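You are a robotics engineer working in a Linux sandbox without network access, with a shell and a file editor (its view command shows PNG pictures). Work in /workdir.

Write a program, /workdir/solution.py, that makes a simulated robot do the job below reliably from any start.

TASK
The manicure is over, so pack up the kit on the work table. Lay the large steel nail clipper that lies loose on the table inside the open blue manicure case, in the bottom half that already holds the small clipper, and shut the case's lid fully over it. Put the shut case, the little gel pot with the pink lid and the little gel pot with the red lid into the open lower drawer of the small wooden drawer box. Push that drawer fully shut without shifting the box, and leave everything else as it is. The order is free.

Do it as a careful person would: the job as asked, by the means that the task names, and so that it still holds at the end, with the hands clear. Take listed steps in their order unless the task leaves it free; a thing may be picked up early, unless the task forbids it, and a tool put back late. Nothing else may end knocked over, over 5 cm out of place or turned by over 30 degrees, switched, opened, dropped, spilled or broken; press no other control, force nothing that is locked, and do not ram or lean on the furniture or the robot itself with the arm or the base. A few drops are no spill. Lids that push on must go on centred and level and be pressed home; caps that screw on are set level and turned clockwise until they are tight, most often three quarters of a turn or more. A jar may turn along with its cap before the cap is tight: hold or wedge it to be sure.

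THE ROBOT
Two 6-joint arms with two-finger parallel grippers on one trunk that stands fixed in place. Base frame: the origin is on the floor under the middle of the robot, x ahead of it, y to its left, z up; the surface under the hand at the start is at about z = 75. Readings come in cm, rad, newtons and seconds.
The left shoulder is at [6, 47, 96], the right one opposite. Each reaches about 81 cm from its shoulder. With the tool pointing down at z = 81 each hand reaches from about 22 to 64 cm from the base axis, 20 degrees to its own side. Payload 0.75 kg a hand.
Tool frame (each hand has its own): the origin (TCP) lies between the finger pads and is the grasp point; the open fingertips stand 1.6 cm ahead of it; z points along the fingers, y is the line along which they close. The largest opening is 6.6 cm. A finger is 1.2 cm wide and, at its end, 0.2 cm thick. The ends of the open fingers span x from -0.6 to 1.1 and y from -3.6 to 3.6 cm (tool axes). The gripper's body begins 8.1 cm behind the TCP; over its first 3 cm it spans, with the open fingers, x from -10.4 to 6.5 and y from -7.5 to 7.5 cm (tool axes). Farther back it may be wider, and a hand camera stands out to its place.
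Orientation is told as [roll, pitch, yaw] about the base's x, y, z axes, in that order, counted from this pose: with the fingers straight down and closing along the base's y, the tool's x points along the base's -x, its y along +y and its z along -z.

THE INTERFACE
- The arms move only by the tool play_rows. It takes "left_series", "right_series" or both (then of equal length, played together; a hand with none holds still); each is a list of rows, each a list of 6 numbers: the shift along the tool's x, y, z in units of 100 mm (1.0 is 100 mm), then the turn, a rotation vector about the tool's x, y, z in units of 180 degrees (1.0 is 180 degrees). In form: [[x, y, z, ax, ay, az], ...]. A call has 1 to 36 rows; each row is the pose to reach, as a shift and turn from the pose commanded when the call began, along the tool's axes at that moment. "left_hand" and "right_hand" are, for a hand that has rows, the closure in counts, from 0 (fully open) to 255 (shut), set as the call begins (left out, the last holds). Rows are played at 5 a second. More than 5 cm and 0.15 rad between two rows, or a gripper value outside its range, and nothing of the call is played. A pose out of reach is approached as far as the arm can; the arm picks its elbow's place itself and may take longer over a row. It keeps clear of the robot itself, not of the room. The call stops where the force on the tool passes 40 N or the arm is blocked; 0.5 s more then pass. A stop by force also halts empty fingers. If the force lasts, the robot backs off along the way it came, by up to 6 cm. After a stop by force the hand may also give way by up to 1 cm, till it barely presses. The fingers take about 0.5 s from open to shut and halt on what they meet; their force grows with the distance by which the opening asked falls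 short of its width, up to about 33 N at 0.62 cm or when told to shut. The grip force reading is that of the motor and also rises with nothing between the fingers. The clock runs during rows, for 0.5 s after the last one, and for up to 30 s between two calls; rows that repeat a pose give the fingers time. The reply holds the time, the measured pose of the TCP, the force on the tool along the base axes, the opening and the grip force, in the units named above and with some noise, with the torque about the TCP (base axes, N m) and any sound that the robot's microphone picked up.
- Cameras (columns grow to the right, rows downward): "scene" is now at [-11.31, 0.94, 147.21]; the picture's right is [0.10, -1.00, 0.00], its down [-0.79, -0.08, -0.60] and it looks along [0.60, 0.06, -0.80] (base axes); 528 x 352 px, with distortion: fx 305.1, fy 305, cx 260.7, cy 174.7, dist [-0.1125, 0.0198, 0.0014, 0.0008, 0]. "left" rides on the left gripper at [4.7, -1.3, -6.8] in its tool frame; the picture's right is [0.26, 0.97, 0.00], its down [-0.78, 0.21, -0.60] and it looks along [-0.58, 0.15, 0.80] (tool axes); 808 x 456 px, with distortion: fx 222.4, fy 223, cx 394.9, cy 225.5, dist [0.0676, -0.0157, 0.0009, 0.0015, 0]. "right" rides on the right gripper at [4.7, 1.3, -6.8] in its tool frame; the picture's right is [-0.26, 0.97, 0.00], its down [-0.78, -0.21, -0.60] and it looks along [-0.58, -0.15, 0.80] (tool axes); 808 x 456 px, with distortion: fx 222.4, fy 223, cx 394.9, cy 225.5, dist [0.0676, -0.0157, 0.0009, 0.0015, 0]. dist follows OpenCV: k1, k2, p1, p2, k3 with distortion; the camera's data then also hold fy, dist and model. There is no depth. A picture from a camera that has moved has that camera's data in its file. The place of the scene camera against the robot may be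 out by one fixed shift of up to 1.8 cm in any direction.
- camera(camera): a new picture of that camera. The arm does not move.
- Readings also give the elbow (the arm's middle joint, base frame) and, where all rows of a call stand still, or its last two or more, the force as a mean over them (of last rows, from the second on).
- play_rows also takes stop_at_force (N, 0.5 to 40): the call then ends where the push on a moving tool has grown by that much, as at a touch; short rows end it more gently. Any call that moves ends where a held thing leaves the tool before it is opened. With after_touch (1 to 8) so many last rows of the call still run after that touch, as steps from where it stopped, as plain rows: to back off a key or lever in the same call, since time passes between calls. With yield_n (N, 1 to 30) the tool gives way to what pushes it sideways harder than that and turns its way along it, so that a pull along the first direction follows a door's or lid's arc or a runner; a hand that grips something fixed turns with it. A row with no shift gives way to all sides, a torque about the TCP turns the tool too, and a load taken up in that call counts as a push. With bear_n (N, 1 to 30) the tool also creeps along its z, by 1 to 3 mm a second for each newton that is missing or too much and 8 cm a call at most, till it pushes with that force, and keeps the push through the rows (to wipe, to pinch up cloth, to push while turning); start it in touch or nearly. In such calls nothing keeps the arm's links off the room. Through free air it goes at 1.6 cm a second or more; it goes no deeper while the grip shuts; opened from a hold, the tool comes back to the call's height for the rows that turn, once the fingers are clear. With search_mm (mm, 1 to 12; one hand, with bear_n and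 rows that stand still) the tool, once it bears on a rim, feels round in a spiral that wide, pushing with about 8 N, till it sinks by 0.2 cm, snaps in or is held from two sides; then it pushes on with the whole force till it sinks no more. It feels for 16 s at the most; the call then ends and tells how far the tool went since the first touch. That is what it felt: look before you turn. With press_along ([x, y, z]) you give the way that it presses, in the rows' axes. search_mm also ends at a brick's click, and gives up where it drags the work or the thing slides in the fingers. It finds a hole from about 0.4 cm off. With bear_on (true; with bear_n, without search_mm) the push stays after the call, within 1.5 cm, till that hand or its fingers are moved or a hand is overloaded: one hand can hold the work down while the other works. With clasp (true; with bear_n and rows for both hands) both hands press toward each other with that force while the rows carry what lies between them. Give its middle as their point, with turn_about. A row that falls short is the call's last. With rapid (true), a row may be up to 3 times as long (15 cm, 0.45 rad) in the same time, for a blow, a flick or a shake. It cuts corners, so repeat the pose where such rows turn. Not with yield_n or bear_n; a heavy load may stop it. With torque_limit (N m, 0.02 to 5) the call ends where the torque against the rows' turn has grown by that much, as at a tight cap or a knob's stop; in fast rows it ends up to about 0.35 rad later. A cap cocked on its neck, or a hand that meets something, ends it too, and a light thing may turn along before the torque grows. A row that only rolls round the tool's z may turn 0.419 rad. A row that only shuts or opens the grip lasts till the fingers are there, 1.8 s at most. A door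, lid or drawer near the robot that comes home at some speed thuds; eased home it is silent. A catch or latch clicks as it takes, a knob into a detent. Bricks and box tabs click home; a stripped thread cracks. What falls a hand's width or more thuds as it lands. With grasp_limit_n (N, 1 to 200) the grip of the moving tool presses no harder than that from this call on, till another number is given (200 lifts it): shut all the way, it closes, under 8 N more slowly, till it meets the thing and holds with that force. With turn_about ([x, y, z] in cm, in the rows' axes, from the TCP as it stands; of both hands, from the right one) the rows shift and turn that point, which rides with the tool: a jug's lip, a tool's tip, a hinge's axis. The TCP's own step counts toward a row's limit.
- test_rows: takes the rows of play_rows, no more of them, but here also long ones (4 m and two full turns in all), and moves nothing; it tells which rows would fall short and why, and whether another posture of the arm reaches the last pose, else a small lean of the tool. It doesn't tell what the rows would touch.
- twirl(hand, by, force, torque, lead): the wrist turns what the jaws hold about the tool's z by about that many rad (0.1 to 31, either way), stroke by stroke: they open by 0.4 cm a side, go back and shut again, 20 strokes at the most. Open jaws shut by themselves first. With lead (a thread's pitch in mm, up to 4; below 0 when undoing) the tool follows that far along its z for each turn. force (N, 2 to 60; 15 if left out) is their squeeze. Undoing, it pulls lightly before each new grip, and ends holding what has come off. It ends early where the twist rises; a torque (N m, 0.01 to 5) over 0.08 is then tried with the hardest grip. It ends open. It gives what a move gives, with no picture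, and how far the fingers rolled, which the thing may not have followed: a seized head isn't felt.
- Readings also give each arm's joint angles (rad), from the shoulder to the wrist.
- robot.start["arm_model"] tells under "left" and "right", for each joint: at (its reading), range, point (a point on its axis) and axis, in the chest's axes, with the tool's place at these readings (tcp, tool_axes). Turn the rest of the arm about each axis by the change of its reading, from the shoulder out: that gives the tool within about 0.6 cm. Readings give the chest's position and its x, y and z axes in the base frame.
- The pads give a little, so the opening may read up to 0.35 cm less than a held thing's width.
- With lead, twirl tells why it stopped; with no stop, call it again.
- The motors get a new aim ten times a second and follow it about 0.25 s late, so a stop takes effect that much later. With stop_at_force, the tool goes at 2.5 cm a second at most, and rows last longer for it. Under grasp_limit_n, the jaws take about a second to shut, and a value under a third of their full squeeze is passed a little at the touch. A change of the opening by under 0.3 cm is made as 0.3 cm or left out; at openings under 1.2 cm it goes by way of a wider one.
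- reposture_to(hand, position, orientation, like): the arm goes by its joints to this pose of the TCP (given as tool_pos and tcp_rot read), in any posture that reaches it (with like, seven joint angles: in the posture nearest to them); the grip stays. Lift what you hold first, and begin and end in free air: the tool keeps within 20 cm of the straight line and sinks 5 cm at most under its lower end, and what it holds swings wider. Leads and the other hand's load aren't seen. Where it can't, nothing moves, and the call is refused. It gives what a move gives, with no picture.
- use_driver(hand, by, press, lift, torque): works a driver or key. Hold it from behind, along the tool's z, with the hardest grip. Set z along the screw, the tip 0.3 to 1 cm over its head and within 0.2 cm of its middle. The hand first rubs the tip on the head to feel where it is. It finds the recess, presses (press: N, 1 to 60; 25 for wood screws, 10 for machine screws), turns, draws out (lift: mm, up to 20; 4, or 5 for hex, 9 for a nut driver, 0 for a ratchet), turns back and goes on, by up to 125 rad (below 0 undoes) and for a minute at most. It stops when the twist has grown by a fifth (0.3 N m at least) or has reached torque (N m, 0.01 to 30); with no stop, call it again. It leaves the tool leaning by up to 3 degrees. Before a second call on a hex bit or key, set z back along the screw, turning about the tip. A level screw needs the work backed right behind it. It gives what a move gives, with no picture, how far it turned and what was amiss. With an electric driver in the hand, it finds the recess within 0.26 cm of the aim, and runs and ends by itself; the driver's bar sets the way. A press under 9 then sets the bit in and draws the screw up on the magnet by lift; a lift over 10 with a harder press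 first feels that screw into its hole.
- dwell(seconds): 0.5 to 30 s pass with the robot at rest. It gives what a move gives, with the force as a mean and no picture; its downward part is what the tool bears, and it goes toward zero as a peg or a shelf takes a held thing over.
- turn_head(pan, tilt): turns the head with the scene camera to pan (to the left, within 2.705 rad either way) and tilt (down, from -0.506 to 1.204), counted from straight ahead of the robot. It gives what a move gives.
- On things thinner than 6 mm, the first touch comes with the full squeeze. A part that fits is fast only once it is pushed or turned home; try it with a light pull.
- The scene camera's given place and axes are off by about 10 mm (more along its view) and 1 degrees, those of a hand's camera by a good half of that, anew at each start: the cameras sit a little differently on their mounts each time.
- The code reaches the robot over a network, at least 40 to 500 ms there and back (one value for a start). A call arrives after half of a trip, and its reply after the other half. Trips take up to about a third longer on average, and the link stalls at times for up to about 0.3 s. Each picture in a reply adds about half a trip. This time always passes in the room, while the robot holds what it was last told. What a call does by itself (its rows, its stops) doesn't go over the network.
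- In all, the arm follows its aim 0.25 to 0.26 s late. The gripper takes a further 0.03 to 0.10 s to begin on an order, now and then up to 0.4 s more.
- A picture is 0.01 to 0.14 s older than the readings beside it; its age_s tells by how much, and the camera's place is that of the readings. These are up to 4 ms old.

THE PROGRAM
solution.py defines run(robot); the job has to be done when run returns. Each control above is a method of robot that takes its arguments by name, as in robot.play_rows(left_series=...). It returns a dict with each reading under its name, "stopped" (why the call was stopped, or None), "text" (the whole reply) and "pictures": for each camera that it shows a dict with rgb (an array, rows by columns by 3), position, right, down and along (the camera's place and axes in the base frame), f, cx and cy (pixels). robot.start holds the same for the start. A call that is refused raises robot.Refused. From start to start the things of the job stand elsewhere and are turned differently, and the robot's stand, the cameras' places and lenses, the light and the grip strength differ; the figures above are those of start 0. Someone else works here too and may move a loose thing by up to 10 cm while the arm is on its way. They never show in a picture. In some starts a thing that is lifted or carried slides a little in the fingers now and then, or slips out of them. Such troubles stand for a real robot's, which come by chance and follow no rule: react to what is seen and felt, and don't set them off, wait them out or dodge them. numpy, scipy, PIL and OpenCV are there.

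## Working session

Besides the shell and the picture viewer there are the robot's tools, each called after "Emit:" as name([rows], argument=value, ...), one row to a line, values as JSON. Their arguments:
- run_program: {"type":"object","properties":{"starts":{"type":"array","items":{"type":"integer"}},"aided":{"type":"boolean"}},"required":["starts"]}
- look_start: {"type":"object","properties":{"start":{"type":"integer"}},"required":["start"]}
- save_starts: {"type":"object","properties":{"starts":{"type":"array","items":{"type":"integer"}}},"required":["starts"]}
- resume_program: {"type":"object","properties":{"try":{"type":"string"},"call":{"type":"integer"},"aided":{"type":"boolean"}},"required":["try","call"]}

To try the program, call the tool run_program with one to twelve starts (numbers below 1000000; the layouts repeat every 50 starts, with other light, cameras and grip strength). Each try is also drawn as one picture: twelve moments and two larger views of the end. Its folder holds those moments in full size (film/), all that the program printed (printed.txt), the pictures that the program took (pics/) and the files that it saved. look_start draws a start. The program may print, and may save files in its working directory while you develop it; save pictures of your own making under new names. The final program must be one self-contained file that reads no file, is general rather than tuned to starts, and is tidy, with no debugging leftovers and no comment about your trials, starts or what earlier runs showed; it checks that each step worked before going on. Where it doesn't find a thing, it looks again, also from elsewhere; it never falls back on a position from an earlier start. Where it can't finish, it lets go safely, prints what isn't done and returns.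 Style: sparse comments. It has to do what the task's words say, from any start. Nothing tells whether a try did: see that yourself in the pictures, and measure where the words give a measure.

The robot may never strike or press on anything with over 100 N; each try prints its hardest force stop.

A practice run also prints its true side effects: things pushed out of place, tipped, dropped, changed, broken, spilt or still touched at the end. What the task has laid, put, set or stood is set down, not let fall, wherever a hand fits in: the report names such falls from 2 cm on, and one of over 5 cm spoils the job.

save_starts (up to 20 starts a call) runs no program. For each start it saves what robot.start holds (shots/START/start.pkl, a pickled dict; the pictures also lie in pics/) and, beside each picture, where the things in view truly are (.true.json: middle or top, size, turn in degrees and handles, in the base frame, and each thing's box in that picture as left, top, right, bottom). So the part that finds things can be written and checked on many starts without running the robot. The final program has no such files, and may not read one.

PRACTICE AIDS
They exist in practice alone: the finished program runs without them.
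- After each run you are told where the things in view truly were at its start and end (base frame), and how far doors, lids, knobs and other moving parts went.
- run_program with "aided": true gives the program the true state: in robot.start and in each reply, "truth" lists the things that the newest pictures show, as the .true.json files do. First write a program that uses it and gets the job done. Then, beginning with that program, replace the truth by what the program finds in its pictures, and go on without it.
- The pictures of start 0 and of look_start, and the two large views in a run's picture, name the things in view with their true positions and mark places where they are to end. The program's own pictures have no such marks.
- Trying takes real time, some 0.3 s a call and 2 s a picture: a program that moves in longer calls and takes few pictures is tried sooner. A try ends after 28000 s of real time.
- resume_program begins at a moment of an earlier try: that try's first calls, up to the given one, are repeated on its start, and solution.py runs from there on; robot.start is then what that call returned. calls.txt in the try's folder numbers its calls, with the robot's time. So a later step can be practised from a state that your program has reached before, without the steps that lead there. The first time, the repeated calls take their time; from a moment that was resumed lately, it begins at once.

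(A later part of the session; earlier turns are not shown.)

```bash
cd /workdir/dev; cat src/10_base.py src/20_arm.py
```

```text
"""Pack the manicure kit into the drawer box. Lengths are in cm, angles in rad."""
import copy
from contextlib import suppress
from dataclasses import dataclass, replace
from functools import lru_cache

import cv2
import numpy as np
from scipy.ndimage import map_coordinates
from scipy.optimize import least_squares
from scipy.spatial.transform import Rotation

TABLE = 75.0
UP = np.array([0.0, 0.0, 1.0])
DEG = np.pi / 180

# The robot
DOWN = np.diag([-1.0, 1.0, -1.0])
FLANGE = np.array([[0.0, 0.0, 1.0], [0.0, 1.0, 0.0], [-1.0, 0.0, 0.0]])
UPPER_ARM, FOREARM, HAND, ELBOW_BEND = np.hypot(30, 6), 30.0, 20.0, np.arctan2(6, 30)
MAX_OPENING = 6.6
TIP = np.array([0.47, 0.0, 1.6])
FINGER_OUTLINE = np.array([[1.245, 4.0, 0.2], [0.964, 3.324, 1.615], [-0.022, 3.293, 1.551], [-1.032, 3.556, -1.4]])
STAND = np.array([[[-50, -75, 70], [18.6, 75, 83.5]], [[-4, 38, 70], [15, 56, 97]], [[-4, -56, 70], [15, -38, 97]]])


class Trouble(Exception):
    """A step did not work out."""


class Lost(Trouble):
    """Another attempt would not help."""


class Stopped(Trouble):
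    """The robot broke off a move."""


def rot_x(a):
    c, s = np.cos(a), np.sin(a)
    return np.array([[1, 0, 0], [0, c, -s], [0, s, c]])


def rot_y(a):
    c, s = np.cos(a), np.sin(a)
    return np.array([[c, 0, s], [0, 1, 0], [-s, 0, c]])


def rot_z(a):
    c, s = np.cos(a), np.sin(a)
    return np.array([[c, -s, 0], [s, c, 0], [0, 0, 1]])


def rot_vec(w):
    return Rotation.from_rotvec(w).as_matrix()


def vec_of(R):
    return Rotation.from_matrix(R).as_rotvec()


def wrap(a, period=2 * np.pi):
    return (a + period / 2) % period - period / 2


def unit(v):
    return v / np.maximum(np.linalg.norm(v, axis=-1, keepdims=True), 1e-9)


def at(xy, z):
    return np.array([xy[0], xy[1], z])


def heading(a):
    return np.array([np.cos(a), np.sin(a), 0.0])


def pointing(yaw, tilt=0.0, lean=0.0):
    """Tool axes with the fingers down, swung by tilt toward the direction yaw and by lean to its left."""
    return rot_z(yaw) @ rot_x(lean) @ rot_y(-tilt) @ DOWN


def raised(pose, dz):
    return pose[0] + dz * UP, pose[1]


def excess(value, limit, scale):
    return max(0.0, value - limit) / scale


def steep(fault):
    return fault + max(0.0, fault - 2.0) ** 2


def least(options):
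    """The option whose first entry is the smallest."""
    return min(options, key=lambda option: option[0])


def grid(*axes):
    return np.array(np.meshgrid(*axes, indexing="ij"), float).reshape(len(axes), -1).T


@dataclass(eq=False)
class Solid:
    """Blocks, each given by its low and high corner, in a level frame of their own."""
    origin: np.ndarray
    yaw: float
    blocks: np.ndarray

    def gap(self, points):
        local = ((points - self.origin) @ rot_z(self.yaw))[:, None]
        beyond = np.maximum(self.blocks[:, 0] - local, local - self.blocks[:, 1])
        return (np.linalg.norm(np.maximum(beyond, 0), axis=-1) + np.minimum(beyond.max(-1), 0)).min()

    def hides(self, points, eye):
        return behind_blocks((points - self.origin) @ rot_z(self.yaw), (eye - self.origin) @ rot_z(self.yaw), self.blocks)


def behind_blocks(points, eye, blocks):
    """Which points the blocks hide from eye."""
    start = points[..., None, :]
    way = eye - start + 1e-9
    near, far = np.sort([(blocks[:, 0] + 0.04 - start) / way, (blocks[:, 1] - 0.04 - start) / way], axis=0)
    return (np.maximum(near.max(-1), 0) < np.minimum(far.min(-1), 1)).any(-1)
@lru_cache(64)
def hand_points(opening, sign):
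    """Points on the fingers, rail, cameras and wrist, from the fingertips along the tool's axes."""
    fingers = [[x, side * (opening / 2 + 0.2 + 0.36 * back), 1.6 - back] for back in np.arange(0, 9.7, 1.2)
               for x in (max(-0.34 * back, -2), min(0.96 + 0.2 * back, 2)) for side in (1, -1)]
    rail = grid([-2, 2], np.linspace(-7.5, 7.5, 7), [-8.1, -11])
    box = grid([-10.6, -9, -7.5, -6, -4], [-2.1, 2.1], [-8.1, -10.5, -13])
    camera = grid([3.5, 5, 6.5], sign * 1.3 + np.array([-2, 2]), [-6.2, -8.5, -11])
    wrist = grid([-3, 3], [-3.5, 3.5], [-15, -19])
    return np.vstack([fingers, rail, box, camera, wrist]) - TIP


@dataclass(eq=False)
class Load:
    """What a hand holds: the hand's pose in the thing's frame, the thing's shape and where it came from."""
    grip: tuple
    blocks: np.ndarray
    width: float
    origin: tuple

    def points(self):
        corners = grid(*(np.linspace(a, b, 2 + int((b - a) / 2)) for a, b in self.blocks[0].T))
        return (corners - self.grip[0]) @ self.grip[1]


class Arm:
    """One arm, with its joints' dead band fed forward and its pose error taken out.

    A pose is the true place of the fingertips and the tool's axes.
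    """

    def __init__(self, robot, side):
        self.robot, self.side = robot, side
        self.sign = 1 if side == "right" else -1
        self.shoulder = np.array([6.0, -47.0 * self.sign, 96.0])
        self.reply = robot.start
        self.command = self.read_tcp()
        self.band = np.array([[-4, -3, -10, -2, -5, -5], [4, 36, 11, 2, 8, 4]]) / 1000
        self.error = np.array([0.0, 0.0, -0.2])
        self.error_spread = np.array([0.05, 0.05, 0.5])
        self.mount, self.load = nominal_mount(self.sign), None

    def forward(self, q):
        base = rot_z(self.sign * q[0])
        fore = base @ rot_y(q[1] + q[2] - np.pi / 2)
        wrist = self.shoulder + base @ rot_y(q[1] + ELBOW_BEND) @ UP * UPPER_ARM + fore[:, 0] * FOREARM
        R = fore @ rot_x(self.sign * q[3]) @ rot_y(q[4]) @ rot_x(self.sign * q[5]) @ FLANGE
        return wrist + R[:, 2] * HAND, R

    def inverse(self, p, R):
        w = p - R[:, 2] * HAND - self.shoulder
        d = min(max(np.linalg.norm(w), 5), UPPER_ARM + FOREARM - 0.05)
        lift = np.arccos((UPPER_ARM ** 2 + d * d - FOREARM ** 2) / (2 * UPPER_ARM * d))
        elbow = np.pi + ELBOW_BEND - np.arccos((UPPER_ARM ** 2 + FOREARM ** 2 - d * d) / (2 * UPPER_ARM * FOREARM))
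        turn, pitch = np.arctan2(w[1], w[0]), np.arctan2(np.hypot(w[0], w[1]), w[2]) - lift - ELBOW_BEND
        M = (rot_z(turn) @ rot_y(pitch + elbow - np.pi / 2)).T @ R @ FLANGE.T
        return np.array([self.sign * turn, pitch, elbow, self.sign * np.arctan2(M[1, 0], -M[2, 0]),
                         np.arccos(min(max(M[0, 0], -1), 1)), self.sign * np.arctan2(M[0, 1], M[0, 2])])

    def strain(self, pose):
        """Zero for an easy pose, about three at the limits of reach and joints."""
        tip, R = pose
        p = tip - R @ TIP
        q, reach = self.inverse(p, R), np.linalg.norm(p - R[:, 2] * HAND - self.shoulder)
        return (excess(reach, 56, 1.4) + excess(q[2], 2.85, 0.08) + excess(abs(q[3]), 0.9, 0.3) + excess(0.65, q[4], 0.1)
                + excess(q[4], 1.95, 0.08) + excess(abs(q[5]), 2.7, 0.1))

    def bearing(self, p):
        return np.arctan2(p[1] - self.shoulder[1], p[0] - self.shoulder[0])

    def read_tcp(self):
        angles = self.reply[self.side + "_tcp_rot"]
        return np.array(self.reply[self.side + "_tool_pos"]), Rotation.from_euler("xyz", angles).as_matrix() @ DOWN

    def lean(self, p):
        return rot_vec(rot_z(self.bearing(p)) @ at(self.error, 0.0))

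    def pose(self):
        p, R = self.read_tcp()
        R = self.lean(p) @ R
        return p + self.error[2] * UP + R @ TIP, R

    def joints_for(self, pose):
        tip, R = pose
        return self.inverse(tip - R @ TIP - self.error[2] * UP, self.lean(tip).T @ R)

    def opening(self):
        return self.reply[self.side + "_opening"]

    def holds(self):
        return self.load is not None and self.opening() > 0.5 * self.load.width

    def play(self, tcps, opening=None):
        """Play commanded poses of the TCP. Gives what the replies said."""
        options, said = {}, ""
        if opening is not None:
            options[self.side + "_hand"] = int(round(255 * np.clip(1 - opening / MAX_OPENING, 0, 1)))
        for first in range(0, len(tcps), 36):
            p0, R0 = self.command
            part = tcps[first:first + 36]
            rows = [[*map(float, R0.T @ (p - p0) / 10), *map(float, vec_of(R0.T @ R) / np.pi)] for p, R in part]
            try:
                self.reply = self.robot.play_rows(**{self.side + "_series": rows}, **options)
            except self.robot.Refused as refusal:
                raise Trouble(f"a move was refused: {refusal}") from refusal
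            said += self.reply["text"]
            self.command = part[-1]
            if self.reply["stopped"] or "commanded pose is now the measured" in self.reply["text"]:
                self.command = self.read_tcp()
            if self.reply["stopped"]:
                raise Stopped(f"the {self.side} arm was stopped: {self.reply['stopped']}")
            if self.load is not None and not self.holds():
                raise Trouble(f"the {self.side} hand lost its load")
        return said

    def line(self, start, goal, step):
        """Joint angles along a straight line of the TCP."""
        (p0, R0), (p1, R1) = self.forward(start), self.forward(goal)
        n = int(np.ceil(max(np.linalg.norm(p1 - p0) / step, np.abs(goal - start)[3:].max() / 0.12, 1)))
        swing = np.cross(R0[:, 2], R1[:, 2])
        swing = unit(swing) * np.arctan2(np.linalg.norm(swing), R0[:, 2] @ R1[:, 2])
        path = []
        for t in np.arange(1, n + 1) / n:
            path.append(self.inverse(p0 + t * (p1 - p0), rot_vec(t * swing) @ R0))
            path[-1][5] = start[5] + t * (goal[5] - start[5])
        return path

    def follow(self, poses, step=3.0, opening=None, free=True):
        """Move through poses and ease in at the last. Free moves also refresh the dead band."""
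        path = [self.inverse(*self.read_tcp())]
        for pose in poses:
            path += self.line(path[-1], self.joints_for(pose), step)
        if np.abs(path[-1] - path[-2]).max() > 0.03:
            path[-1:] = [path[-2] + share * (path[-1] - path[-2]) for share in (0.6, 0.9, 1.0)]
        low, high = self.band
        lag = np.clip(wrap(path[0] - self.inverse(*self.command)), low, high)
        run, tcps, (p0, R0) = np.zeros(6), [], self.command
        for before, q in zip(path, path[1:]):
            d = q - before
            run = np.where(run * d > 0, run + d, np.where(np.abs(d) > 1e-4, d, run))
            lag = lag + np.clip(np.abs(run) / 0.0015, 0, 1) * (np.where(run > 0, low, high) - lag)
            p, R = self.forward(q - lag)
            w = vec_of(R0.T @ R)
            n = int(np.ceil(max(np.linalg.norm(p - p0) / 4.9, np.linalg.norm(w) / 0.147, 1e-9)))
            tcps += [(p0 + (p - p0) * k / n, R0 @ rot_vec(w * k / n)) for k in range(1, n + 1)]
            p0, R0 = p, R
        said = self.play(tcps, opening)
        seen = wrap(self.inverse(*self.read_tcp()) - self.inverse(*self.command))
        if free and np.abs(seen).max() < 0.09:
            gain = np.clip(np.abs(run) / 0.004, 0, 0.75)
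            self.band = self.band + gain * np.array([run > 0, run < 0]) * (seen - self.band)
        return said

    def move(self, pose, **options):
        return self.follow([pose], **options)

    def nudge(self, shift):
        """Carry the command a little further in the way that the joints already run."""
        self.play([(self.command[0] + shift, self.command[1])])

    def miss(self, pose):
        """How far the fingertips are off the pose: lengthwise, in the way they close, and in height."""
        off = self.pose()[0] - pose[0]
        across = unit(at(pose[1][:, 1], 0.0))
        return np.abs([off @ np.cross(across, UP), off @ across, off[2]])

    def settle(self, pose, within=(0.25, 0.2, 0.5), step=1.5):
        for _ in range(6):
            if (self.miss(pose) < within).all():
                return
            self.move(pose, step=step)
        if self.miss(pose).max() > 1.5:
            raise Trouble(f"the {self.side} hand does not get to its place")

    def touch_down(self, pose, beyond=1.3):
        """Lower the hand till it no longer follows. Gives how far above the pose it came to rest."""
        self.move(raised(pose, 1.0), step=0.8, free=False)
        for dz in np.arange(0.6, -beyond, -0.35):
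            before = self.pose()[0][2]
            self.move(raised(pose, dz), step=0.4, free=False)
            height = self.pose()[0][2]
            if height - pose[0][2] - dz > 0.3 and before - height < 0.16:
                break
        return self.pose()[0][2] - pose[0][2]

    def hover(self, pose):
        """Come off a surface that the fingertips touched at this pose, and back to a hair above it."""
        for dz in (1.7, 0.8, 0.35, 0.15, 0.05, -0.05, -0.15, -0.25):
            self.move(raised(pose, dz), step=0.5, free=False)
            if dz < 0.5 and self.pose()[0][2] < pose[0][2] + 0.1:
                return

    def grip(self, opening):
        self.play([self.command] * 4, opening)
        return self.opening()

    def reposture(self, pose):
        """Go by the joints, which also makes the commanded pose known exactly."""
        tip, R = pose
        p, angles = tip - R @ TIP, Rotation.from_matrix(R @ DOWN).as_euler("xyz")
        self.reply = self.robot.reposture_to(hand=self.side, position=p.tolist(), orientation=angles.tolist(),
                                             like=np.insert(self.inverse(p, R), 2, 0).tolist())
        self.command = self.read_tcp() if self.reply["stopped"] else (p, R)

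    def picture(self):
        return self.robot.camera(camera=self.side)["pictures"][self.side]

    def view(self, picture):
        """The picture with its camera put where it truly is, as far as that is known."""
        view = View(picture)
        place, axes = nominal_mount(self.sign)
        R = view.R @ axes.T
        p = view.t - R @ place
        view.tcp, view.tool = p + self.error[2] * UP, self.lean(p) @ R
        view.t, view.R = view.tcp + view.tool @ self.mount[0], view.tool @ self.mount[1]
        view.spread, view.opening = self.error_spread, self.opening()
        if self.load is not None:
            tip, axes = self.load.grip
            view.load = TIP - tip @ axes, axes.T, self.load.blocks + np.array([[-0.3], [0.3]])
        return view

    def look(self):
        return self.view(self.picture())

    def learn(self, view, fix):
        """Take over the lean and height that a fitted model gave for this view."""
        self.error = self.error + at(rot_z(-self.bearing(view.tcp)) @ at(fix, 0.0), fix[2])
        self.error_spread = np.array([0.012, 0.012, 0.2])

    def doubt(self):
        self.error_spread = np.maximum(self.error_spread, [0.025, 0.025, 0.4])
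```

```bash
cd /workdir/dev; cat src/55_drawer.py src/70_search.py
```

```text
HALF_BOX, HALF_INSIDE, HALF_WALLS, PANEL = 13.5, 10.8, 11.25, 0.8
PANEL_FOOT, FLOOR, WALL_TOP, PANEL_TOP, LINTEL, SEAM, BOX_TOP = (TABLE + h for h in (0.6, 1.6, 5.9, 6.7, 7.1, 13.35, 14.2))
PER_EDGE = 16


def along_edges(ends):
    """Points and directions on the edges between pairs of corners."""
    ends = np.array(ends, float)
    points = ends[:, :1] + (ends[:, 1:] - ends[:, :1]) * np.linspace(0.05, 0.95, PER_EDGE)[:, None]
    return points.reshape(-1, 3), np.repeat(unit(ends[:, 1] - ends[:, 0]), PER_EDGE, axis=0)


@dataclass(eq=False)
class Drawer:
    """Its frame lies under the middle of the box's front, with x into the box."""
    xy: np.ndarray
    yaw: float = 0.0
    out: float = 14.0
    score: float = 0.0

    def world(self, points):
        return np.asarray(points) @ rot_z(self.yaw).T + at(self.xy, 0.0)

    def local(self, points):
        return (points - at(self.xy, 0.0)) @ rot_z(self.yaw)

    def holds(self, xy):
        x, y, _ = self.local(at(xy, 0.0))
        return PANEL - self.out < x < 3.5 and abs(y) < HALF_INSIDE

    def blocks(self):
        """Low and high corners of the box, the panel, the two side walls and the floor."""
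        f = -self.out
        return np.array([[[0, -HALF_BOX, LINTEL], [19, HALF_BOX, BOX_TOP]],
                         [[f, -HALF_BOX, PANEL_FOOT], [f + PANEL, HALF_BOX, PANEL_TOP]],
                         [[f + PANEL, HALF_INSIDE, FLOOR], [3.4, HALF_WALLS, WALL_TOP]],
                         [[f + PANEL, -HALF_WALLS, FLOOR], [3.4, -HALF_INSIDE, WALL_TOP]],
                         [[f + PANEL, -HALF_WALLS, FLOOR - 0.4], [3.4, HALF_WALLS, FLOOR]]])

    def solid(self):
        return Solid(at(self.xy, 0.0), self.yaw, np.vstack([self.blocks()[:4], [[[0, -HALF_BOX, TABLE], [19, HALF_BOX, LINTEL]]]]))

    def edges(self):
        """Points on its edges and their directions; the pale inside lies right of the first five."""
        f, i, w, b = -self.out, PANEL - self.out, HALF_WALLS, HALF_BOX
        ends = [([i, w, WALL_TOP], [0, w, WALL_TOP]), ([0, -w, WALL_TOP], [i, -w, WALL_TOP]), ([0, 9, LINTEL], [0, -9, LINTEL]),
                ([i, -10, PANEL_TOP], [i, 10, PANEL_TOP]), ([i, -10, FLOOR], [i, 10, FLOOR]),
                ([f, -b, PANEL_TOP], [f, b, PANEL_TOP]), ([0, -b, BOX_TOP], [0, b, BOX_TOP])]
        for side in (1, -1):
            ends += [([i, side * HALF_INSIDE, z], [0, side * HALF_INSIDE, z]) for z in (WALL_TOP, FLOOR)]
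            ends += [([f, side * b, TABLE + 1], [f, side * b, PANEL_TOP]), ([0, side * b, LINTEL], [0, side * b, BOX_TOP])]
        return along_edges(ends)

    def front_edges(self):
        """The same round the fronts of the nearly shut drawers: four edges of the upper one, then four of the lower."""
        f, b, top = -self.out, HALF_BOX, PANEL_TOP + 0.25
        return along_edges([([0, 11, LINTEL], [0, -11, LINTEL]), ([0, -b, SEAM], [0, b, SEAM]),
                            ([0, b, SEAM], [0, b, LINTEL]), ([0, -b, LINTEL], [0, -b, SEAM]),
                            ([f + PANEL, -10, top], [f + PANEL, 10, top]), ([f, b, PANEL_FOOT], [f, -b, PANEL_FOOT]),
                            ([f, b, PANEL_TOP], [f, b, PANEL_FOOT]), ([f, -b, PANEL_FOOT], [f, -b, PANEL_TOP])])

    def pale_border(self, eye):
        x, y, _ = self.local(eye)
        ahead = x < PANEL - self.out
        return np.repeat([y < HALF_WALLS + 1, y > -HALF_WALLS - 1, x < -1, ahead, not ahead] + [False] * 10, PER_EDGE)


def hue_image(view, rgb=None):
    """Zero for the table's wood, above it toward yellow and below it toward red and pink."""
    def hue(c):
        return (c[..., 1] - c[..., 2]) / np.maximum(c[..., 0] - c[..., 2], 6)
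    return hue(view.smooth if rgb is None else rgb) - hue(view.table_colour())


def shifted_onto_pale(view, drawer, pale, radius):
    """The place within radius at which the drawer's border best encloses pale wood."""
    local, tangents = drawer.edges()
    use = drawer.pale_border(view.t) & view.shows(drawer.world(local), 0.3)
    shifts = np.mgrid[-radius:radius + 0.01:0.4, -radius:radius + 0.01:0.4, 0:1].reshape(3, -1).T
    inner, outer = (view.project(drawer.world(local[use] + k * np.cross(tangents[use], UP)) + shifts[:, None]) for k in (0.6, -0.4))
    contrast = np.clip(sample(pale, inner) - sample(pale, outer), -0.2, 0.3).sum(1) - 0.02 * (shifts ** 2).sum(1)
    return drawer.xy + shifts[contrast.argmax(), :2]


def fit_drawer(view, guess, radius=2.4, out_spread=1.0):
    """Refine the drawer: roughly by the border of its pale inside, then by all of its edges."""
    pale = np.clip(hue_image(view), -0.12, 0.2) * 3
    light = np.log(view.smooth[..., 1] + 8)
    start = np.r_[shifted_onto_pale(view, guess, pale, radius), guess.yaw, guess.out, 0, 0, 0]
    spread = np.r_[5, 5, 0.3, out_spread, view.spread]
    x = start.copy()
    for reach, rough in ((1.0, True), (0.6, True), (0.45, False), (0.3, False), (0.2, False)):
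        drawer, seen = Drawer(x[:2], *x[2:4]), view.fixed(x[4:])
        local, tangents = drawer.edges()
        use = seen.shows(drawer.world(local), 0.25) & ~behind_blocks(local, drawer.local(seen.t), drawer.blocks())
        if rough:
            use &= drawer.pale_border(seen.t)
        if use.sum() < 16:
            return replace(guess, score=0.0), np.zeros(3)
        points = drawer.world(local[use])
        uv, normals = seen.normals(points, tangents[use] @ rot_z(drawer.yaw).T)
        scale = seen.scale(points)
        offset, size = find_steps(pale if rough else light, uv, -normals, np.ceil(reach * np.median(scale)), rough)
        noise, firmness = (0.5 + 0.08 * scale, 8) if rough else (0.3 + 0.03 * scale, 3)

        def pixels(x):
            trial = Drawer(x[:2], *x[2:4])
            return view.fixed(x[4:]).project(trial.world(trial.edges()[0][use]))

        x, good = align(pixels, x, start, spread / firmness, uv, -normals, offset, (size - 0.03) / 0.08, noise)
    return Drawer(x[:2], *x[2:4], score=good / (use.sum() + 20)), x[4:]


FRONT_EDGE = np.repeat(np.arange(8), PER_EDGE)
BESIDE_GAP = np.isin(FRONT_EDGE, [0, 1, 4])


def fit_front(view, guess):
    """Measure the nearly shut drawer: first the upper panel's place, then how far the lower one stands out."""
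    light = np.log(view.smooth[..., 1] + 8)
    images = light, np.log(view.smooth[..., 0] + 8) - light
    spread = np.array([5, 5, 0.3, 1, 0.05, 0.05, 0.5])

    def strength(seen, drawer, use, shifts, width):
        local, tangents = drawer.front_edges()
        use = use & seen.shows(drawer.world(local), 1.0)
        points = drawer.world(local[use])
        normals, uv = seen.normals(points, tangents[use] @ rot_z(drawer.yaw).T)[1], seen.project(points + shifts[:, None])
        bright, red = (sample(image, uv + width * normals) - sample(image, uv - width * normals) for image in images)
        return np.where(BESIDE_GAP[use], np.clip(bright, -0.3, 0.7), np.clip(red, -0.25, 0.25)).sum(1)

    def refine(x, part, reaches):
        start = np.r_[x[:4], 0, 0, 0]
        for reach in reaches:
            drawer, seen = Drawer(x[:2], *x[2:4]), view.fixed(x[4:])
            local, tangents = drawer.front_edges()
            use = part & seen.shows(drawer.world(local), 0.4)
            if use.sum() < PER_EDGE:
                return x, 0.0
            points = drawer.world(local[use])
            (uv, normals), scale = seen.normals(points, tangents[use] @ rot_z(drawer.yaw).T), seen.scale(points)
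            steps = [find_steps(image, uv, normals, np.ceil(reach * np.median(scale))) for image in images]
            offset, size = np.where(BESIDE_GAP[use], *steps)

            def pixels(x):
                trial = Drawer(x[:2], *x[2:4])
                return view.fixed(x[4:]).project(trial.world(trial.front_edges()[0][use]))

            x, good = align(pixels, x, start, spread / 3, uv, normals, offset, (size - 0.03) / 0.08, 0.3 + 0.03 * scale)
        return x, good / (use.sum() + 20)

    shifts, options, starts = grid(np.arange(-3.0, 3.01, 0.15), np.arange(-4.0, 4.01, 0.2), np.arange(-1.2, 1.21, 0.4)), [], []
    for yaw in guess.yaw + np.arange(-7, 8) * DEG:
        match = strength(view, replace(guess, yaw=yaw), np.isin(FRONT_EDGE, [0, 2, 3]), shifts, 3)
        options += [(match[i], np.r_[guess.xy + shifts[i, :2], yaw, 0, 0, 0, -shifts[i, 2]]) for i in np.argsort(-match)[:12]]
    for _, x in sorted(options, key=lambda option: -option[0]):
        if len(starts) < 5 and all((np.abs(x - other)[:3] > (0.5, 0.5, 1.5 * DEG)).any() for other in starts):
            starts.append(x)
    box = max((refine(x, FRONT_EDGE < 4, (0.6, 0.4, 0.3)) for x in starts), key=lambda option: option[1])[0]
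    options = []
    for outs, part, reaches in (([0.0], FRONT_EDGE != 4, (0.6, 0.45, 0.3, 0.2, 0.15)),
                                (np.arange(0, 0.85, 0.1), FRONT_EDGE != 4, (0.3, 0.2, 0.15)),
                                (np.arange(1, 6, 0.1), FRONT_EDGE >= 0, (0.3, 0.2, 0.15))):
        out = max(outs, key=lambda out: strength(view.fixed(box[4:]), Drawer(box[:2], box[2], out), part, np.zeros((1, 3)), 1.5)[0])
        x, score = refine(np.r_[box[:3], out, box[4:]], part, reaches)
        options.append(Drawer(x[:2], *x[2:4], score=score))
    return max(options, key=lambda drawer: drawer.score)


def find_drawers(view, low, high):
    top = TopView(view, low, high, PANEL_TOP, 0.3)
    hue = hue_image(view, cv2.GaussianBlur(top.rgb, (0, 0), 1.5))
    pale = (hue > 0.06) & (hue < 0.35) & (warmth(top.rgb) > 0.12) & top.valid
    found = []
    for blob in top.blobs(cv2.morphologyEx(pale.astype(np.uint8), cv2.MORPH_OPEN, top.kernel(2.0)), 120, 420):
        centre, sides, angle = cv2.minAreaRect(top.points[blob][:, :2].astype(np.float32))
        yaw = wrap(angle * DEG + (np.pi / 2 if sides[0] > sides[1] else 0), np.pi)
        guess = Drawer(np.array(centre) + heading(yaw)[:2] * min(sides) / 2, yaw, min(sides) + PANEL)
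        found.append(fit_drawer(view, guess)[0])
    return sorted(found, key=lambda d: -d.score)
PARKED = {"left": (np.array([28.0, 38.0, 97.0]), DOWN), "right": (np.array([30.0, -42.0, 97.0]), DOWN)}
OUTLOOKS = {"left": [(42, 15), (32, 33), (30, 0), (46, 36), (30, 16)],
            "right": [(38, -22), (32, -38), (48, -34), (46, -10), (30, -8), (30, -22)]}


class Search:
    """Finds things: hints from wide views, then a close look by the hand that is to take them."""

    def __init__(self, robot, room, arms):
        self.robot, self.room, self.arms = robot, room, arms

    def park(self, arm):
        if np.linalg.norm(arm.pose()[0] - PARKED[arm.side][0]) > 3:
            self.room.travel(arm, PARKED[arm.side], opening=None if arm.load else MAX_OPENING)

    def scene(self):
        for arm in self.arms:
            self.park(arm)
        return View(self.robot.camera(camera="scene")["pictures"]["scene"])

    def wide_views(self, arm):
        """Views with the part of the table that each is good for."""
        yield self.scene(), TABLE_LOW, TABLE_HIGH
        for xy in np.array(OUTLOOKS[arm.side], float):
            fault, pose = self.room.overlook(arm, xy, distance=22.0)
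            if fault < 5:
                self.room.travel(arm, pose, opening=MAX_OPENING)
                yield arm.look(), np.maximum(xy - 20, TABLE_LOW), xy + 20
        yield self.scene(), TABLE_LOW, TABLE_HIGH

    def closely(self, arm, name, known, hints, sight):
        """Look at the known place and then at each hint, till sight makes the thing out."""
        guesses, views, tried = list(known), self.wide_views(arm), []

        def visits(guess):
            return sum(np.linalg.norm(guess.xy - xy) < 3 for xy in tried)

        while len(tried) < 12:
            if not guesses:
                wide = next(views, None)
                if wide is None:
                    break
                guesses = list(hints(*wide))
                continue
            guess = guesses.pop(0)
            yaw = guess.yaw + visits(guess) * 0.9 if isinstance(guess, Case) else arm.bearing(guess.xy) + visits(guess) * 1.5
            fault, pose = self.room.overlook(arm, guess.xy, yaw)
            if visits(guess) > 2 or fault > 20 or not self.room.is_open_ground(guess.xy):
                continue
            tried.append(guess.xy)
            self.room.travel(arm, pose, opening=MAX_OPENING)
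            view = arm.look()
            thing = sight(arm, view, guess)
            if thing is not None:
                return thing
            guesses = [hint for hint in hints(view, guess.xy - 14, guess.xy + 14) if visits(hint) < 2][:1] + guesses
        raise Lost(f"{name} is not to be found within the {arm.side} hand's reach")

    def case_hints(self, view, low, high):
        patches = find_dark_patches(view, low, high)
        if self.room.case is not None and self.room.case.is_shut():
            cases = [find_shut_case(view, Case(xy, yaw), 3, self.room.floor(xy))[0] for xy, yaw in patches]
            cases = [replace(c, yaw=self.room.case.yaw + wrap(c.yaw - self.room.case.yaw, np.pi)) for c in cases]
        else:
            cases = [find_open_case(view, xy, 5)[0] for xy, _ in patches]
        return sorted((c for c in cases if c.score > 0.2), key=lambda c: -c.score)[:3]

    def sight_case(self, arm, view, guess, radius=5.0):
        """The case in a close view, open or shut. Keeps the corrected view for a look inside."""
        case, fix = find_open_case(view, guess.xy, radius, 92 * DEG if guess.is_shut() else guess.lid)
        if case.score < 0.5:
            options = [find_open_case(view, guess.xy, radius, lid * DEG) for lid in (() if guess.is_shut() else (40, 65, 92, 120, 150))]
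            case, fix = max(options + [(case, fix)], key=lambda option: option[0].score)
        if case.score < 0.45:
            case, fix = find_shut_case(view, guess, radius, self.room.floor(guess.xy))
            if case.score < 0.6:
                return None
        arm.learn(view, fix)
        self.room.case, self.view = case, view.fixed(fix)
        return case

    def case(self, arm):
        known = [self.room.case] if self.room.case is not None else []
        return self.closely(arm, "the case", known, self.case_hints, self.sight_case)

    def loose_clippers(self, view, low, high):
        """Candidates on open ground; the scene camera is too coarse to rule out those that seem to lie in the case."""
        found = [c for c in find_clippers(view, low, high) if self.room.is_open_ground(c.xy) and c.xy[1] < self.room.drawer.xy[1]]
        for clipper in found:
            clipper.score *= 1.0 if not self.room.case.covers(clipper.xy) else 0.25 * (view.tool is None)
        return sorted((c for c in found if c.score > 0.15), key=lambda c: -c.score)[:3]

    def sight_clipper(self, arm, view, guess, radius=6.0):
        for clipper in self.loose_clippers(view, guess.xy - radius, guess.xy + radius):
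            if clipper.score > 0.6:
                self.room.clipper = clipper
                return clipper
        return None

    def clipper(self, arm):
        xy = self.room.case.xy
        nearby = [c for c in self.loose_clippers(self.view, xy - 12, xy + 12) if c.score > 0.6]
        known = [self.room.clipper] if self.room.clipper is not None else []
        return self.closely(arm, "the large clipper", (nearby + known)[:2], self.loose_clippers, self.sight_clipper)

    def loose_pots(self, view, low, high):
        return [p for p in find_pots(view, low, high) if p.score > 0.2 and not self.room.drawer.holds(p.xy) and self.room.is_open_ground(p.xy)]

    def sight_pot(self, arm, view, guess, radius=6.0):
        low, high = guess.xy - radius, guess.xy + radius
        pots = [p for p in (self.loose_pots(view, low, high) if guess.floor == TABLE else find_pots(view, low, high, FLOOR)) if p.score > 0.35]
        if not pots:
            return None
        pot = min(pots, key=lambda p: np.linalg.norm(p.xy - guess.xy))
        self.room.pots = [pot] + [p for p in self.room.pots if p is not guess and np.linalg.norm(p.xy - pot.xy) > 2.5]
        return pot

    def pot(self, arm):
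        def hints(view, low, high):
            self.room.pots = self.loose_pots(view, low, high)
            return list(self.room.pots)

        return self.closely(arm, "a gel pot", self.room.pots[:1], hints, self.sight_pot)

    def sight_drawer(self, arm, view, radius=4.0, out_spread=1.0):
        drawer, fix = fit_drawer(view, self.room.drawer, radius, out_spread)
        if drawer.score < 0.45:
            return None
        arm.learn(view, fix)
        self.room.place_drawer(drawer)
        return view.fixed(fix)

    def into_drawer(self, arm, first=None):
        """Corrected views of the drawer's inside, from one place after another."""
        drawer = self.room.drawer
        poses = [self.room.overlook(arm, drawer.world([x, y, 0])[:2], drawer.yaw + turn, 16.0)[1]
                 for x, y, turn in ((-8, 0, 0.0), (-11, -2, 0.0), (-7, 2, 0.7))]
        for pose in [first] * (first is not None) + poses:
            self.room.travel(arm, pose, opening=MAX_OPENING)
            view = self.sight_drawer(arm, arm.look())
            if view is not None:
                yield view

    def drawer(self, arm):
        for view, low, high in self.wide_views(arm):
            for self.room.drawer in find_drawers(view, low, high)[:1]:
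                if any(self.into_drawer(arm)):
                    return
        raise Lost("the open drawer is not to be found")

    def pots_inside(self, arm, expected):
        """The pots in the drawer. With fewer upright than expected, it looks from more places and for fallen ones."""
        room, pots = self.room, []
        for view in self.into_drawer(arm):
            case = fit_shut_case(view, room.case)[0]
            room.case = case if case.score > 0.5 else room.case
            for pot in find_pots(view, room.drawer.xy - 16, room.drawer.xy + [4, 16], FLOOR):
                known = any(np.linalg.norm(pot.xy - p.xy) < 2.4 for p in pots) or (pot.tipped and room.case.covers(pot.xy))
                if pot.score > 0.3 and room.drawer.holds(pot.xy) and not known:
                    pots.append(pot)
            upright = [pot for pot in pots if not pot.tipped]
            if len(upright) >= expected:
                return upright
        return pots
```

```bash
cd /workdir/dev; cat src/80_kit.py src/88_shut.py src/90_job.py
```

```text
FLIPS = (0.0, np.pi)
SHUT_BLOCK = np.array([[[-5.25, -3.3, -1.0], [5.25, 3.3, 1.1]]])
CASE_GRIPS = [(np.array([x, 0.05, -0.7]), pointing(flip, tilt * DEG))
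              for x in (-1.9, 1.9) for flip in FLIPS for tilt in (-20, -10, 0, 10, 20, 30)]


def tilt_of(R):
    return np.arccos(min(-R[2, 2], 1.0))


def lid_pusher(angle, R, offset=1.3):
    """The pose, in the case's frame, of shut fingers on the outside of the lid."""
    return HINGE + rot_x(-angle) @ np.array([0.0, -4.8, offset]), R


def on_lid(lean, R):
    """The pose, in the case's frame, of fingers astride the lid, which stands that far from upright."""
    return HINGE + rot_x(lean) @ np.array([0.0, 0.5, 3.4]), rot_x(lean) @ R


class Kit:
    """The right hand's work: the clipper into the case, the lid shut, the case to the left hand."""

    def __init__(self, room, search, left, right):
        self.room, self.search, self.left, self.arm = room, search, left, right
        self.set_down, self.laid, self.latched = False, False, False
        self.regrips, self.presses = 0, 0

    def plan_clipper(self, case, clipper):
        """Fault, the hand's axes in the clipper's frame, and those for laying it in the case's."""
        room, arm, options = self.room, self.arm, []
        others = room.solids(without=(room.case, room.clipper))
        around = others if case.covers(clipper.xy) else others + [case.solid()]
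        for tilt in np.array([0, 10, -10, 20, -20]) * DEG:
            pick = least((room.fault(arm, self.on_clipper(clipper, R), 3.0, around) + 12 * abs(lean), R)
                         for lean in (0, 0.14, -0.14) for R in (pointing(flip, tilt, lean) for flip in FLIPS))
            lay = least((room.fault(arm, self.in_lane(case, R), 2.2, others), R) for R in (pointing(flip, tilt) for flip in FLIPS))
            options.append((pick[0] + lay[0] + 1.5 * abs(tilt), pick[1], lay[1]))
        return least(options)

    def on_clipper(self, clipper, R):
        return at(clipper.xy, self.room.floor(clipper.xy) + 0.05) + 0.3 * heading(clipper.yaw), rot_z(clipper.yaw) @ R

    def in_lane(self, case, R):
        return case.place((np.array([0.7, -1.15, -0.65]), R))

    def plan_lid(self, case):
        others = self.room.solids(without=(self.room.case, self.room.clipper))
        return least((max(self.room.fault(self.arm, case.place(lid_pusher(a, R)), 0.0, others) for a in (0, 2.0)) + tilt_of(R), R)
                     for R in (pointing(flip, tilt * DEG) for flip in FLIPS for tilt in (0, 10, -10, 20, -20)))

    def awkwardness(self, case, clipper):
        return self.plan_lid(case)[0] + (self.plan_clipper(case, clipper)[0] if clipper else 0.0)

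    def advance(self):
        """Look at the case and do the next thing that it needs. True once it is packed and shut."""
        case = self.search.case(self.arm)
        if case.is_shut():
            if not self.laid:
                raise Lost("the case is shut without the large clipper")
            if self.latched or self.presses > 2:
                return True
            self.press_lid(case, self.plan_lid(case)[1])
            return False
        inside = clipper_in_case(self.search.view, case)
        self.laid = inside is not None and inside.score > 0 and (self.set_down or self.regrips > 1)
        self.room.clipper = None if inside else self.room.clipper
        clipper = inside if inside or self.laid else self.search.clipper(self.arm)
        goal = self.better_place(case, None if self.laid else clipper)
        if goal is not None:
            self.drag(case, goal)
        elif self.laid:
            self.shut_lid(case)
        else:
            self.lay_clipper(case, clipper, loose=inside is None)
        return False

    def better_place(self, case, clipper):
        """A place that the open case can be dragged to and that is clearly better for the work, if there is one."""
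        room, now = self.room, self.awkwardness(case, clipper)
        if now < 1.8:
            return None
        others, options = room.solids(without=(case,)), [(now - 0.6, None)]
        body = case.world(grid(np.linspace(-5, 5, 6), [-3.3, 0, 4.2], [-0.5]))
        for shift in (length * heading(a) for length in (4, 8, 12, 16) for a in np.arange(12) * np.pi / 6):
            goal = replace(case, xy=case.xy + shift[:2])
            if goal.xy[0] > min(room.edge + 8, case.xy[0] - 0.1) and np.linalg.norm(goal.xy - self.arm.shoulder[:2]) < 56:
                gaps = [room.gap(body + unit(shift) * s, others) for s in np.arange(1, np.linalg.norm(shift) + 0.1)]
                cost = np.mean([excess(3.0, gap, 1.5) for gap in gaps]) + excess(min(gaps[0], 1.0), min(gaps), 0.2) + 0.03 * len(gaps)
                if cost < least(options)[0]:
                    options.append((cost + self.awkwardness(goal, clipper), goal))
        return least(options)[1]

    def plan_drag(self, case, goal):
        room, arm, others = self.room, self.arm, self.room.solids(without=(case,))
        return least((room.fault(arm, case.place(on_lid(lean, R)), MAX_OPENING, others) + 3 * abs(lean) + tilt_of(R)
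                      + room.fault(arm, goal.place(on_lid(0.1, R)), 5.5, others), lean, R)
                     for lean in np.array([0, 10, -10, 20, -20]) * DEG
                     for R in (pointing(flip, tilt * DEG) for flip in FLIPS for tilt in (0, 15, -15, 30, -30)))

    def drag(self, case, goal):
        room, arm = self.room, self.arm
        _, lean, R = self.plan_drag(case, goal)
        room.travel(arm, raised(case.place(on_lid(lean, R)), 6.5), opening=MAX_OPENING, without=(case,))
        seen = self.search.sight_case(arm, arm.look(), case, 2.5)
        if seen is None or seen.is_shut():
            raise Trouble("the case is not where it was")
        lean += np.clip(np.pi / 2 - seen.lid - lean, -0.6, 0.6) * (abs(seen.lid - np.pi / 2) > 0.3)
        start, end = seen.place(on_lid(lean, R)), replace(seen, xy=seen.xy + goal.xy - case.xy).place(on_lid(0.1, R))
        arm.settle(raised(start, 4.0), within=(0.5, 0.4, 0.7))
        arm.move(start, step=1.0)
        if arm.grip(0.0) < 0.3:
            raise Trouble("the lid was missed")
        room.case = goal
        # Pressing on the hinge would lever the bottom half up, so the hinge is kept just off the table.
        end = raised(end, arm.pose()[0][2] - start[0][2] + 0.7)
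        arm.follow([raised(arm.pose(), 1.3), raised(end, 0.6)], step=0.8, free=False)
        arm.settle(end, within=(1.0, 1.0, 0.25), step=0.4)
        arm.grip(5.5)
        arm.move(raised(arm.pose(), 5.5), step=1.2)

    def lay_clipper(self, case, clipper, loose):
        room, arm = self.room, self.arm
        _, pick, lay = self.plan_clipper(case, clipper)
        lift = 0.0 if loose else 0.35
        self.set_down, self.regrips = False, 0 if loose else self.regrips + 1
        room.travel(arm, raised(self.on_clipper(clipper, pick), 4.5), opening=4.0 if loose else 2.6, without=(clipper,))
        if loose:
            seen = self.search.sight_clipper(arm, arm.look(), clipper, 2.0)
            if seen is None or abs(wrap(seen.yaw - clipper.yaw, np.pi)) > 0.5:
                raise Trouble("the clipper is not where it was")
            pick = rot_z(np.pi * (abs(wrap(seen.yaw - clipper.yaw)) > np.pi / 2)) @ pick
            clipper = seen
        pose = raised(self.on_clipper(clipper, pick), lift)
        arm.move(raised(pose, 2.0), step=1.2, opening=3.0 if loose else 2.6)
        arm.settle(raised(pose, 2.0), within=(0.35, 0.3, 0.5))
        pose = raised(pose, arm.touch_down(pose))
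        # Fingers that press on the table jam as they close, so most of the way is closed just above it.
        arm.hover(pose)
        arm.grip(1.8)
        arm.nudge(-0.2 * UP)
        if not 0.8 < arm.grip(0.0) < 1.7:
            raise Trouble("the clipper was missed")
        arm.load = Load((np.zeros(3), pick), CLIPPER_BLOCK, arm.opening(), pose)
        room.clipper = None
        try:
            pose = self.find_lane(case, lay)
            arm.move(raised(pose, 2.5), step=1.2)
            arm.settle(raised(pose, 2.5), within=(0.4, 0.2, 0.5))
            arm.touch_down(pose)
        except Trouble:
            room.clipper = clipper if arm.holds() else Clipper(arm.pose()[0][:2])
            raise
        self.set_down = True
        release(arm, 2.2)

    def find_lane(self, case, R):
        """Look past the held clipper for the place where it is to lie."""
        tip, axes = self.in_lane(case, R)
        for shift in ([0.5, 0.0, -10.0], [1.5, 1.5, -12.0], [1.0, -1.5, -9.0]):
            self.room.travel(self.arm, (tip + axes @ shift, axes), without=(case,))
            seen = self.search.sight_case(self.arm, self.arm.look(), case, 3.0)
            if seen is not None and not seen.is_shut() and abs(wrap(seen.yaw - case.yaw)) < 0.5:
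                return self.in_lane(seen, R)
        raise Trouble("the case is not where it was")

    def shut_lid(self, case):
        room, arm = self.room, self.arm
        R = self.plan_lid(case)[1]
        level = replace(case, rock=0.0)
        arc = [level.place(lid_pusher(a, R)) for a in np.linspace(case.lid + 0.4, 0.08, 12)]
        room.travel(arm, (at(arc[0][0], CRUISE), arc[0][1]), opening=0.0, without=(case,))
        arm.move(arc[0], step=1.2)
        arm.follow(arc[1:], step=0.7, free=False)
        room.case = replace(level, lid=0.0)
        self.press_lid(room.case, R)

    def press_lid(self, case, R):
        arm, pose = self.arm, case.place(lid_pusher(0.0, R, 1.1))
        if np.linalg.norm(arm.pose()[0] - pose[0]) > 2:
            self.room.travel(arm, raised(pose, 1.5), opening=0.0, without=(case,))
        self.presses += 1
        try:
            for depth in np.arange(0.2, 3.0, 0.4):
                if "click" in arm.move(raised(pose, -depth), step=0.5, free=False):
                    self.latched = True
                    break
        except Stopped:
            self.latched = "click" in arm.reply["text"]
        arm.move(raised(pose, 3.0), step=1.2, free=False)


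def release(arm, opening):
    """Let go of the load and draw the hand straight up."""
    pose, arm.load = arm.pose(), None
    arm.grip(min(opening, MAX_OPENING))
    arm.move(raised(pose, 1.5), step=0.7, free=False)
    arm.move(raised(pose, 8.0), step=1.6)
PUSH_HEIGHT, STANDOFF, FLUSH = TABLE + 4.3, 2.8, 0.1


class Closer:
    """Pushes the drawer home with shut fingers, in ever shorter strokes that each follow a look."""

    def __init__(self, room, arm):
        self.room, self.arm = room, arm

    def against(self, out, y, R, z=PUSH_HEIGHT):
        drawer = self.room.drawer
        return drawer.world([-out - 0.4, y, z]), rot_z(drawer.yaw) @ R

    def plan(self):
        """Where along the panel to push, and with which axes of the hand."""
        room, arm, options = self.room, self.arm, []
        body = hand_points(0.0, arm.sign)
        body = body[body[:, 2] < -3]
        for y in (0, 2, 4, 6):
            for turn, tilt in grid([0, -15, -30], [30, 37, 44, 51, 58]) * DEG:
                R = pointing(turn, tilt)
                first, last = self.against(room.drawer.out + STANDOFF, y, R), self.against(0.0, y, R)
                solids = [*room.fixtures(), replace(room.drawer, out=0.0).solid()]
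                gap = min(room.gap(body @ axes.T + tip, solids) for tip, axes in (first, last))
                strain = max(map(arm.strain, (first, last, self.against(4.5, y, R, BOX_TOP))))
                options.append((strain + excess(1.2, gap, 0.4) + 0.05 * y + abs(turn) + abs(tilt - 0.6), y, R))
        return least(options)[1:]

    def stand(self):
        """The drawer's stand that goes with the fingertips' present place."""
        return -self.room.drawer.local(self.arm.pose()[0])[0] - 0.4

    def push(self, out, y, R):
        """Push till the readings tell that the fingertips are there. Gives the stand reached."""
        self.arm.move(self.against(out + 0.4, y, R), step=0.7, free=False)
        for _ in range(14):
            if self.stand() < out + 0.03:
                break
            self.arm.nudge(heading(self.room.drawer.yaw) * np.clip(0.7 * (self.stand() - out), 0.06, 0.25))
        return self.stand()

    def measure(self, y, R):
        """How far the drawer still stands out, seen from in front of the box."""
        for back, aside, height in ((4.5, 0, 0.0), (6.5, -1.5, 1.0), (6.0, 1.5, 0.0)):
            self.arm.move(self.against(back, y + aside, R, BOX_TOP + height), step=2.0)
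            seen = fit_front(self.arm.look(), self.room.drawer)
            if seen.score > 0.55:
                return seen.out
        raise Trouble("the drawer's front cannot be made out")

    def advance(self):
        """True once the drawer is seen to be flush with the box."""
        room, arm = self.room, self.arm
        y, R = self.plan()
        start = room.drawer.out + STANDOFF
        room.travel(arm, self.against(start, y, R, PANEL_TOP + 2.5), opening=0.0)
        aim, before = min(room.drawer.out, 2.8), np.inf
        for _ in range(5):
            arm.move(self.against(start, y, R), step=1.2)
            reached = self.push(aim, y, R)
            room.drawer.out, start = max(reached, 0.0), reached + 2.0
            arm.move(self.against(start, y, R), step=1.0, free=False)
            out = self.measure(y, R)
            if out < FLUSH or before - 0.08 < out < 0.35:
                return True
            if reached > aim + 0.6:
                raise Lost("the drawer is stuck")
            aim, before = reached - out + (1.8 if out > 3.2 else 0.03), out
        raise Lost("the drawer does not stay shut")
class Job:
    def __init__(self, robot):
        self.robot = robot
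        self.left, self.right = self.arms = Arm(robot, "left"), Arm(robot, "right")
        self.room = Room()
        self.search = Search(robot, self.room, self.arms)
        self.kit = Kit(self.room, self.search, self.left, self.right)
        self.stowage = Stowage(self.room, self.search, self.left, self.right)
        self.closer = Closer(self.room, self.left)

    def prepare(self):
        self.robot.turn_head(pan=-0.1, tilt=0.92)
        for arm in self.arms:
            arm.reposture(PARKED[arm.side])
            pictures = []
            for shift in ([0, 0, 0], [-2, 10 * arm.sign, -4], [-4, 18 * arm.sign, -8]):
                if pictures:
                    arm.move((PARKED[arm.side][0] + shift, pointing(0.0, -0.25)))
                pictures.append(arm.picture())
                arm.mount, quality = find_mount(pictures, arm.sign)
                if quality > 0.85:
                    break
        scene = self.search.scene()
        self.room.edge = table_edge(scene)
        self.room.case = next(iter(self.search.case_hints(scene, TABLE_LOW, TABLE_HIGH)), None)
        self.search.drawer(self.left)
        self.room.pots = self.search.loose_pots(scene, TABLE_LOW, TABLE_HIGH)
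        self.search.park(self.left)
        return True

    def let_go(self):
        """Put back whatever is still held and lift the hands clear."""
        for arm in self.arms:
            with suppress(Trouble):
                if arm.holds():
                    self.room.travel(arm, raised(arm.load.origin, 2.5))
                    arm.touch_down(arm.load.origin)
            with suppress(Trouble):
                if arm.holds() or arm.pose()[0][2] < CRUISE - 1:
                    release(arm, max(arm.opening(), 0.0) + 1.2)
            arm.load = None

    def pursue(self, advance, tries):
        """Repeat a step, each time from a fresh look, till it tells that its aim is reached."""
        for _ in range(tries):
            try:
                if advance():
                    return
            except Lost:
                raise
            except Trouble as trouble:
                print(f"Trying again: {trouble}.")
                self.let_go()
        raise Lost("too many attempts have failed")


def run(robot):
    job = Job(robot)
    steps = [("finding the drawer", job.prepare), ("packing and shutting the case", job.kit.advance),
             ("putting the case into the drawer", job.stowage.advance_case),
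             ("putting the pots into the drawer", job.stowage.advance_pots), ("shutting the drawer", job.closer.advance)]
    for index, (_, advance) in enumerate(steps):
        try:
            job.pursue(advance, 14)
        except (Trouble, robot.Refused) as trouble:
            print(f"Not done: {', '.join(name for name, _ in steps[index:])} ({trouble}).")
            break
    job.let_go()
    for arm in job.arms:
        with suppress(Trouble):
            job.search.park(arm)
```

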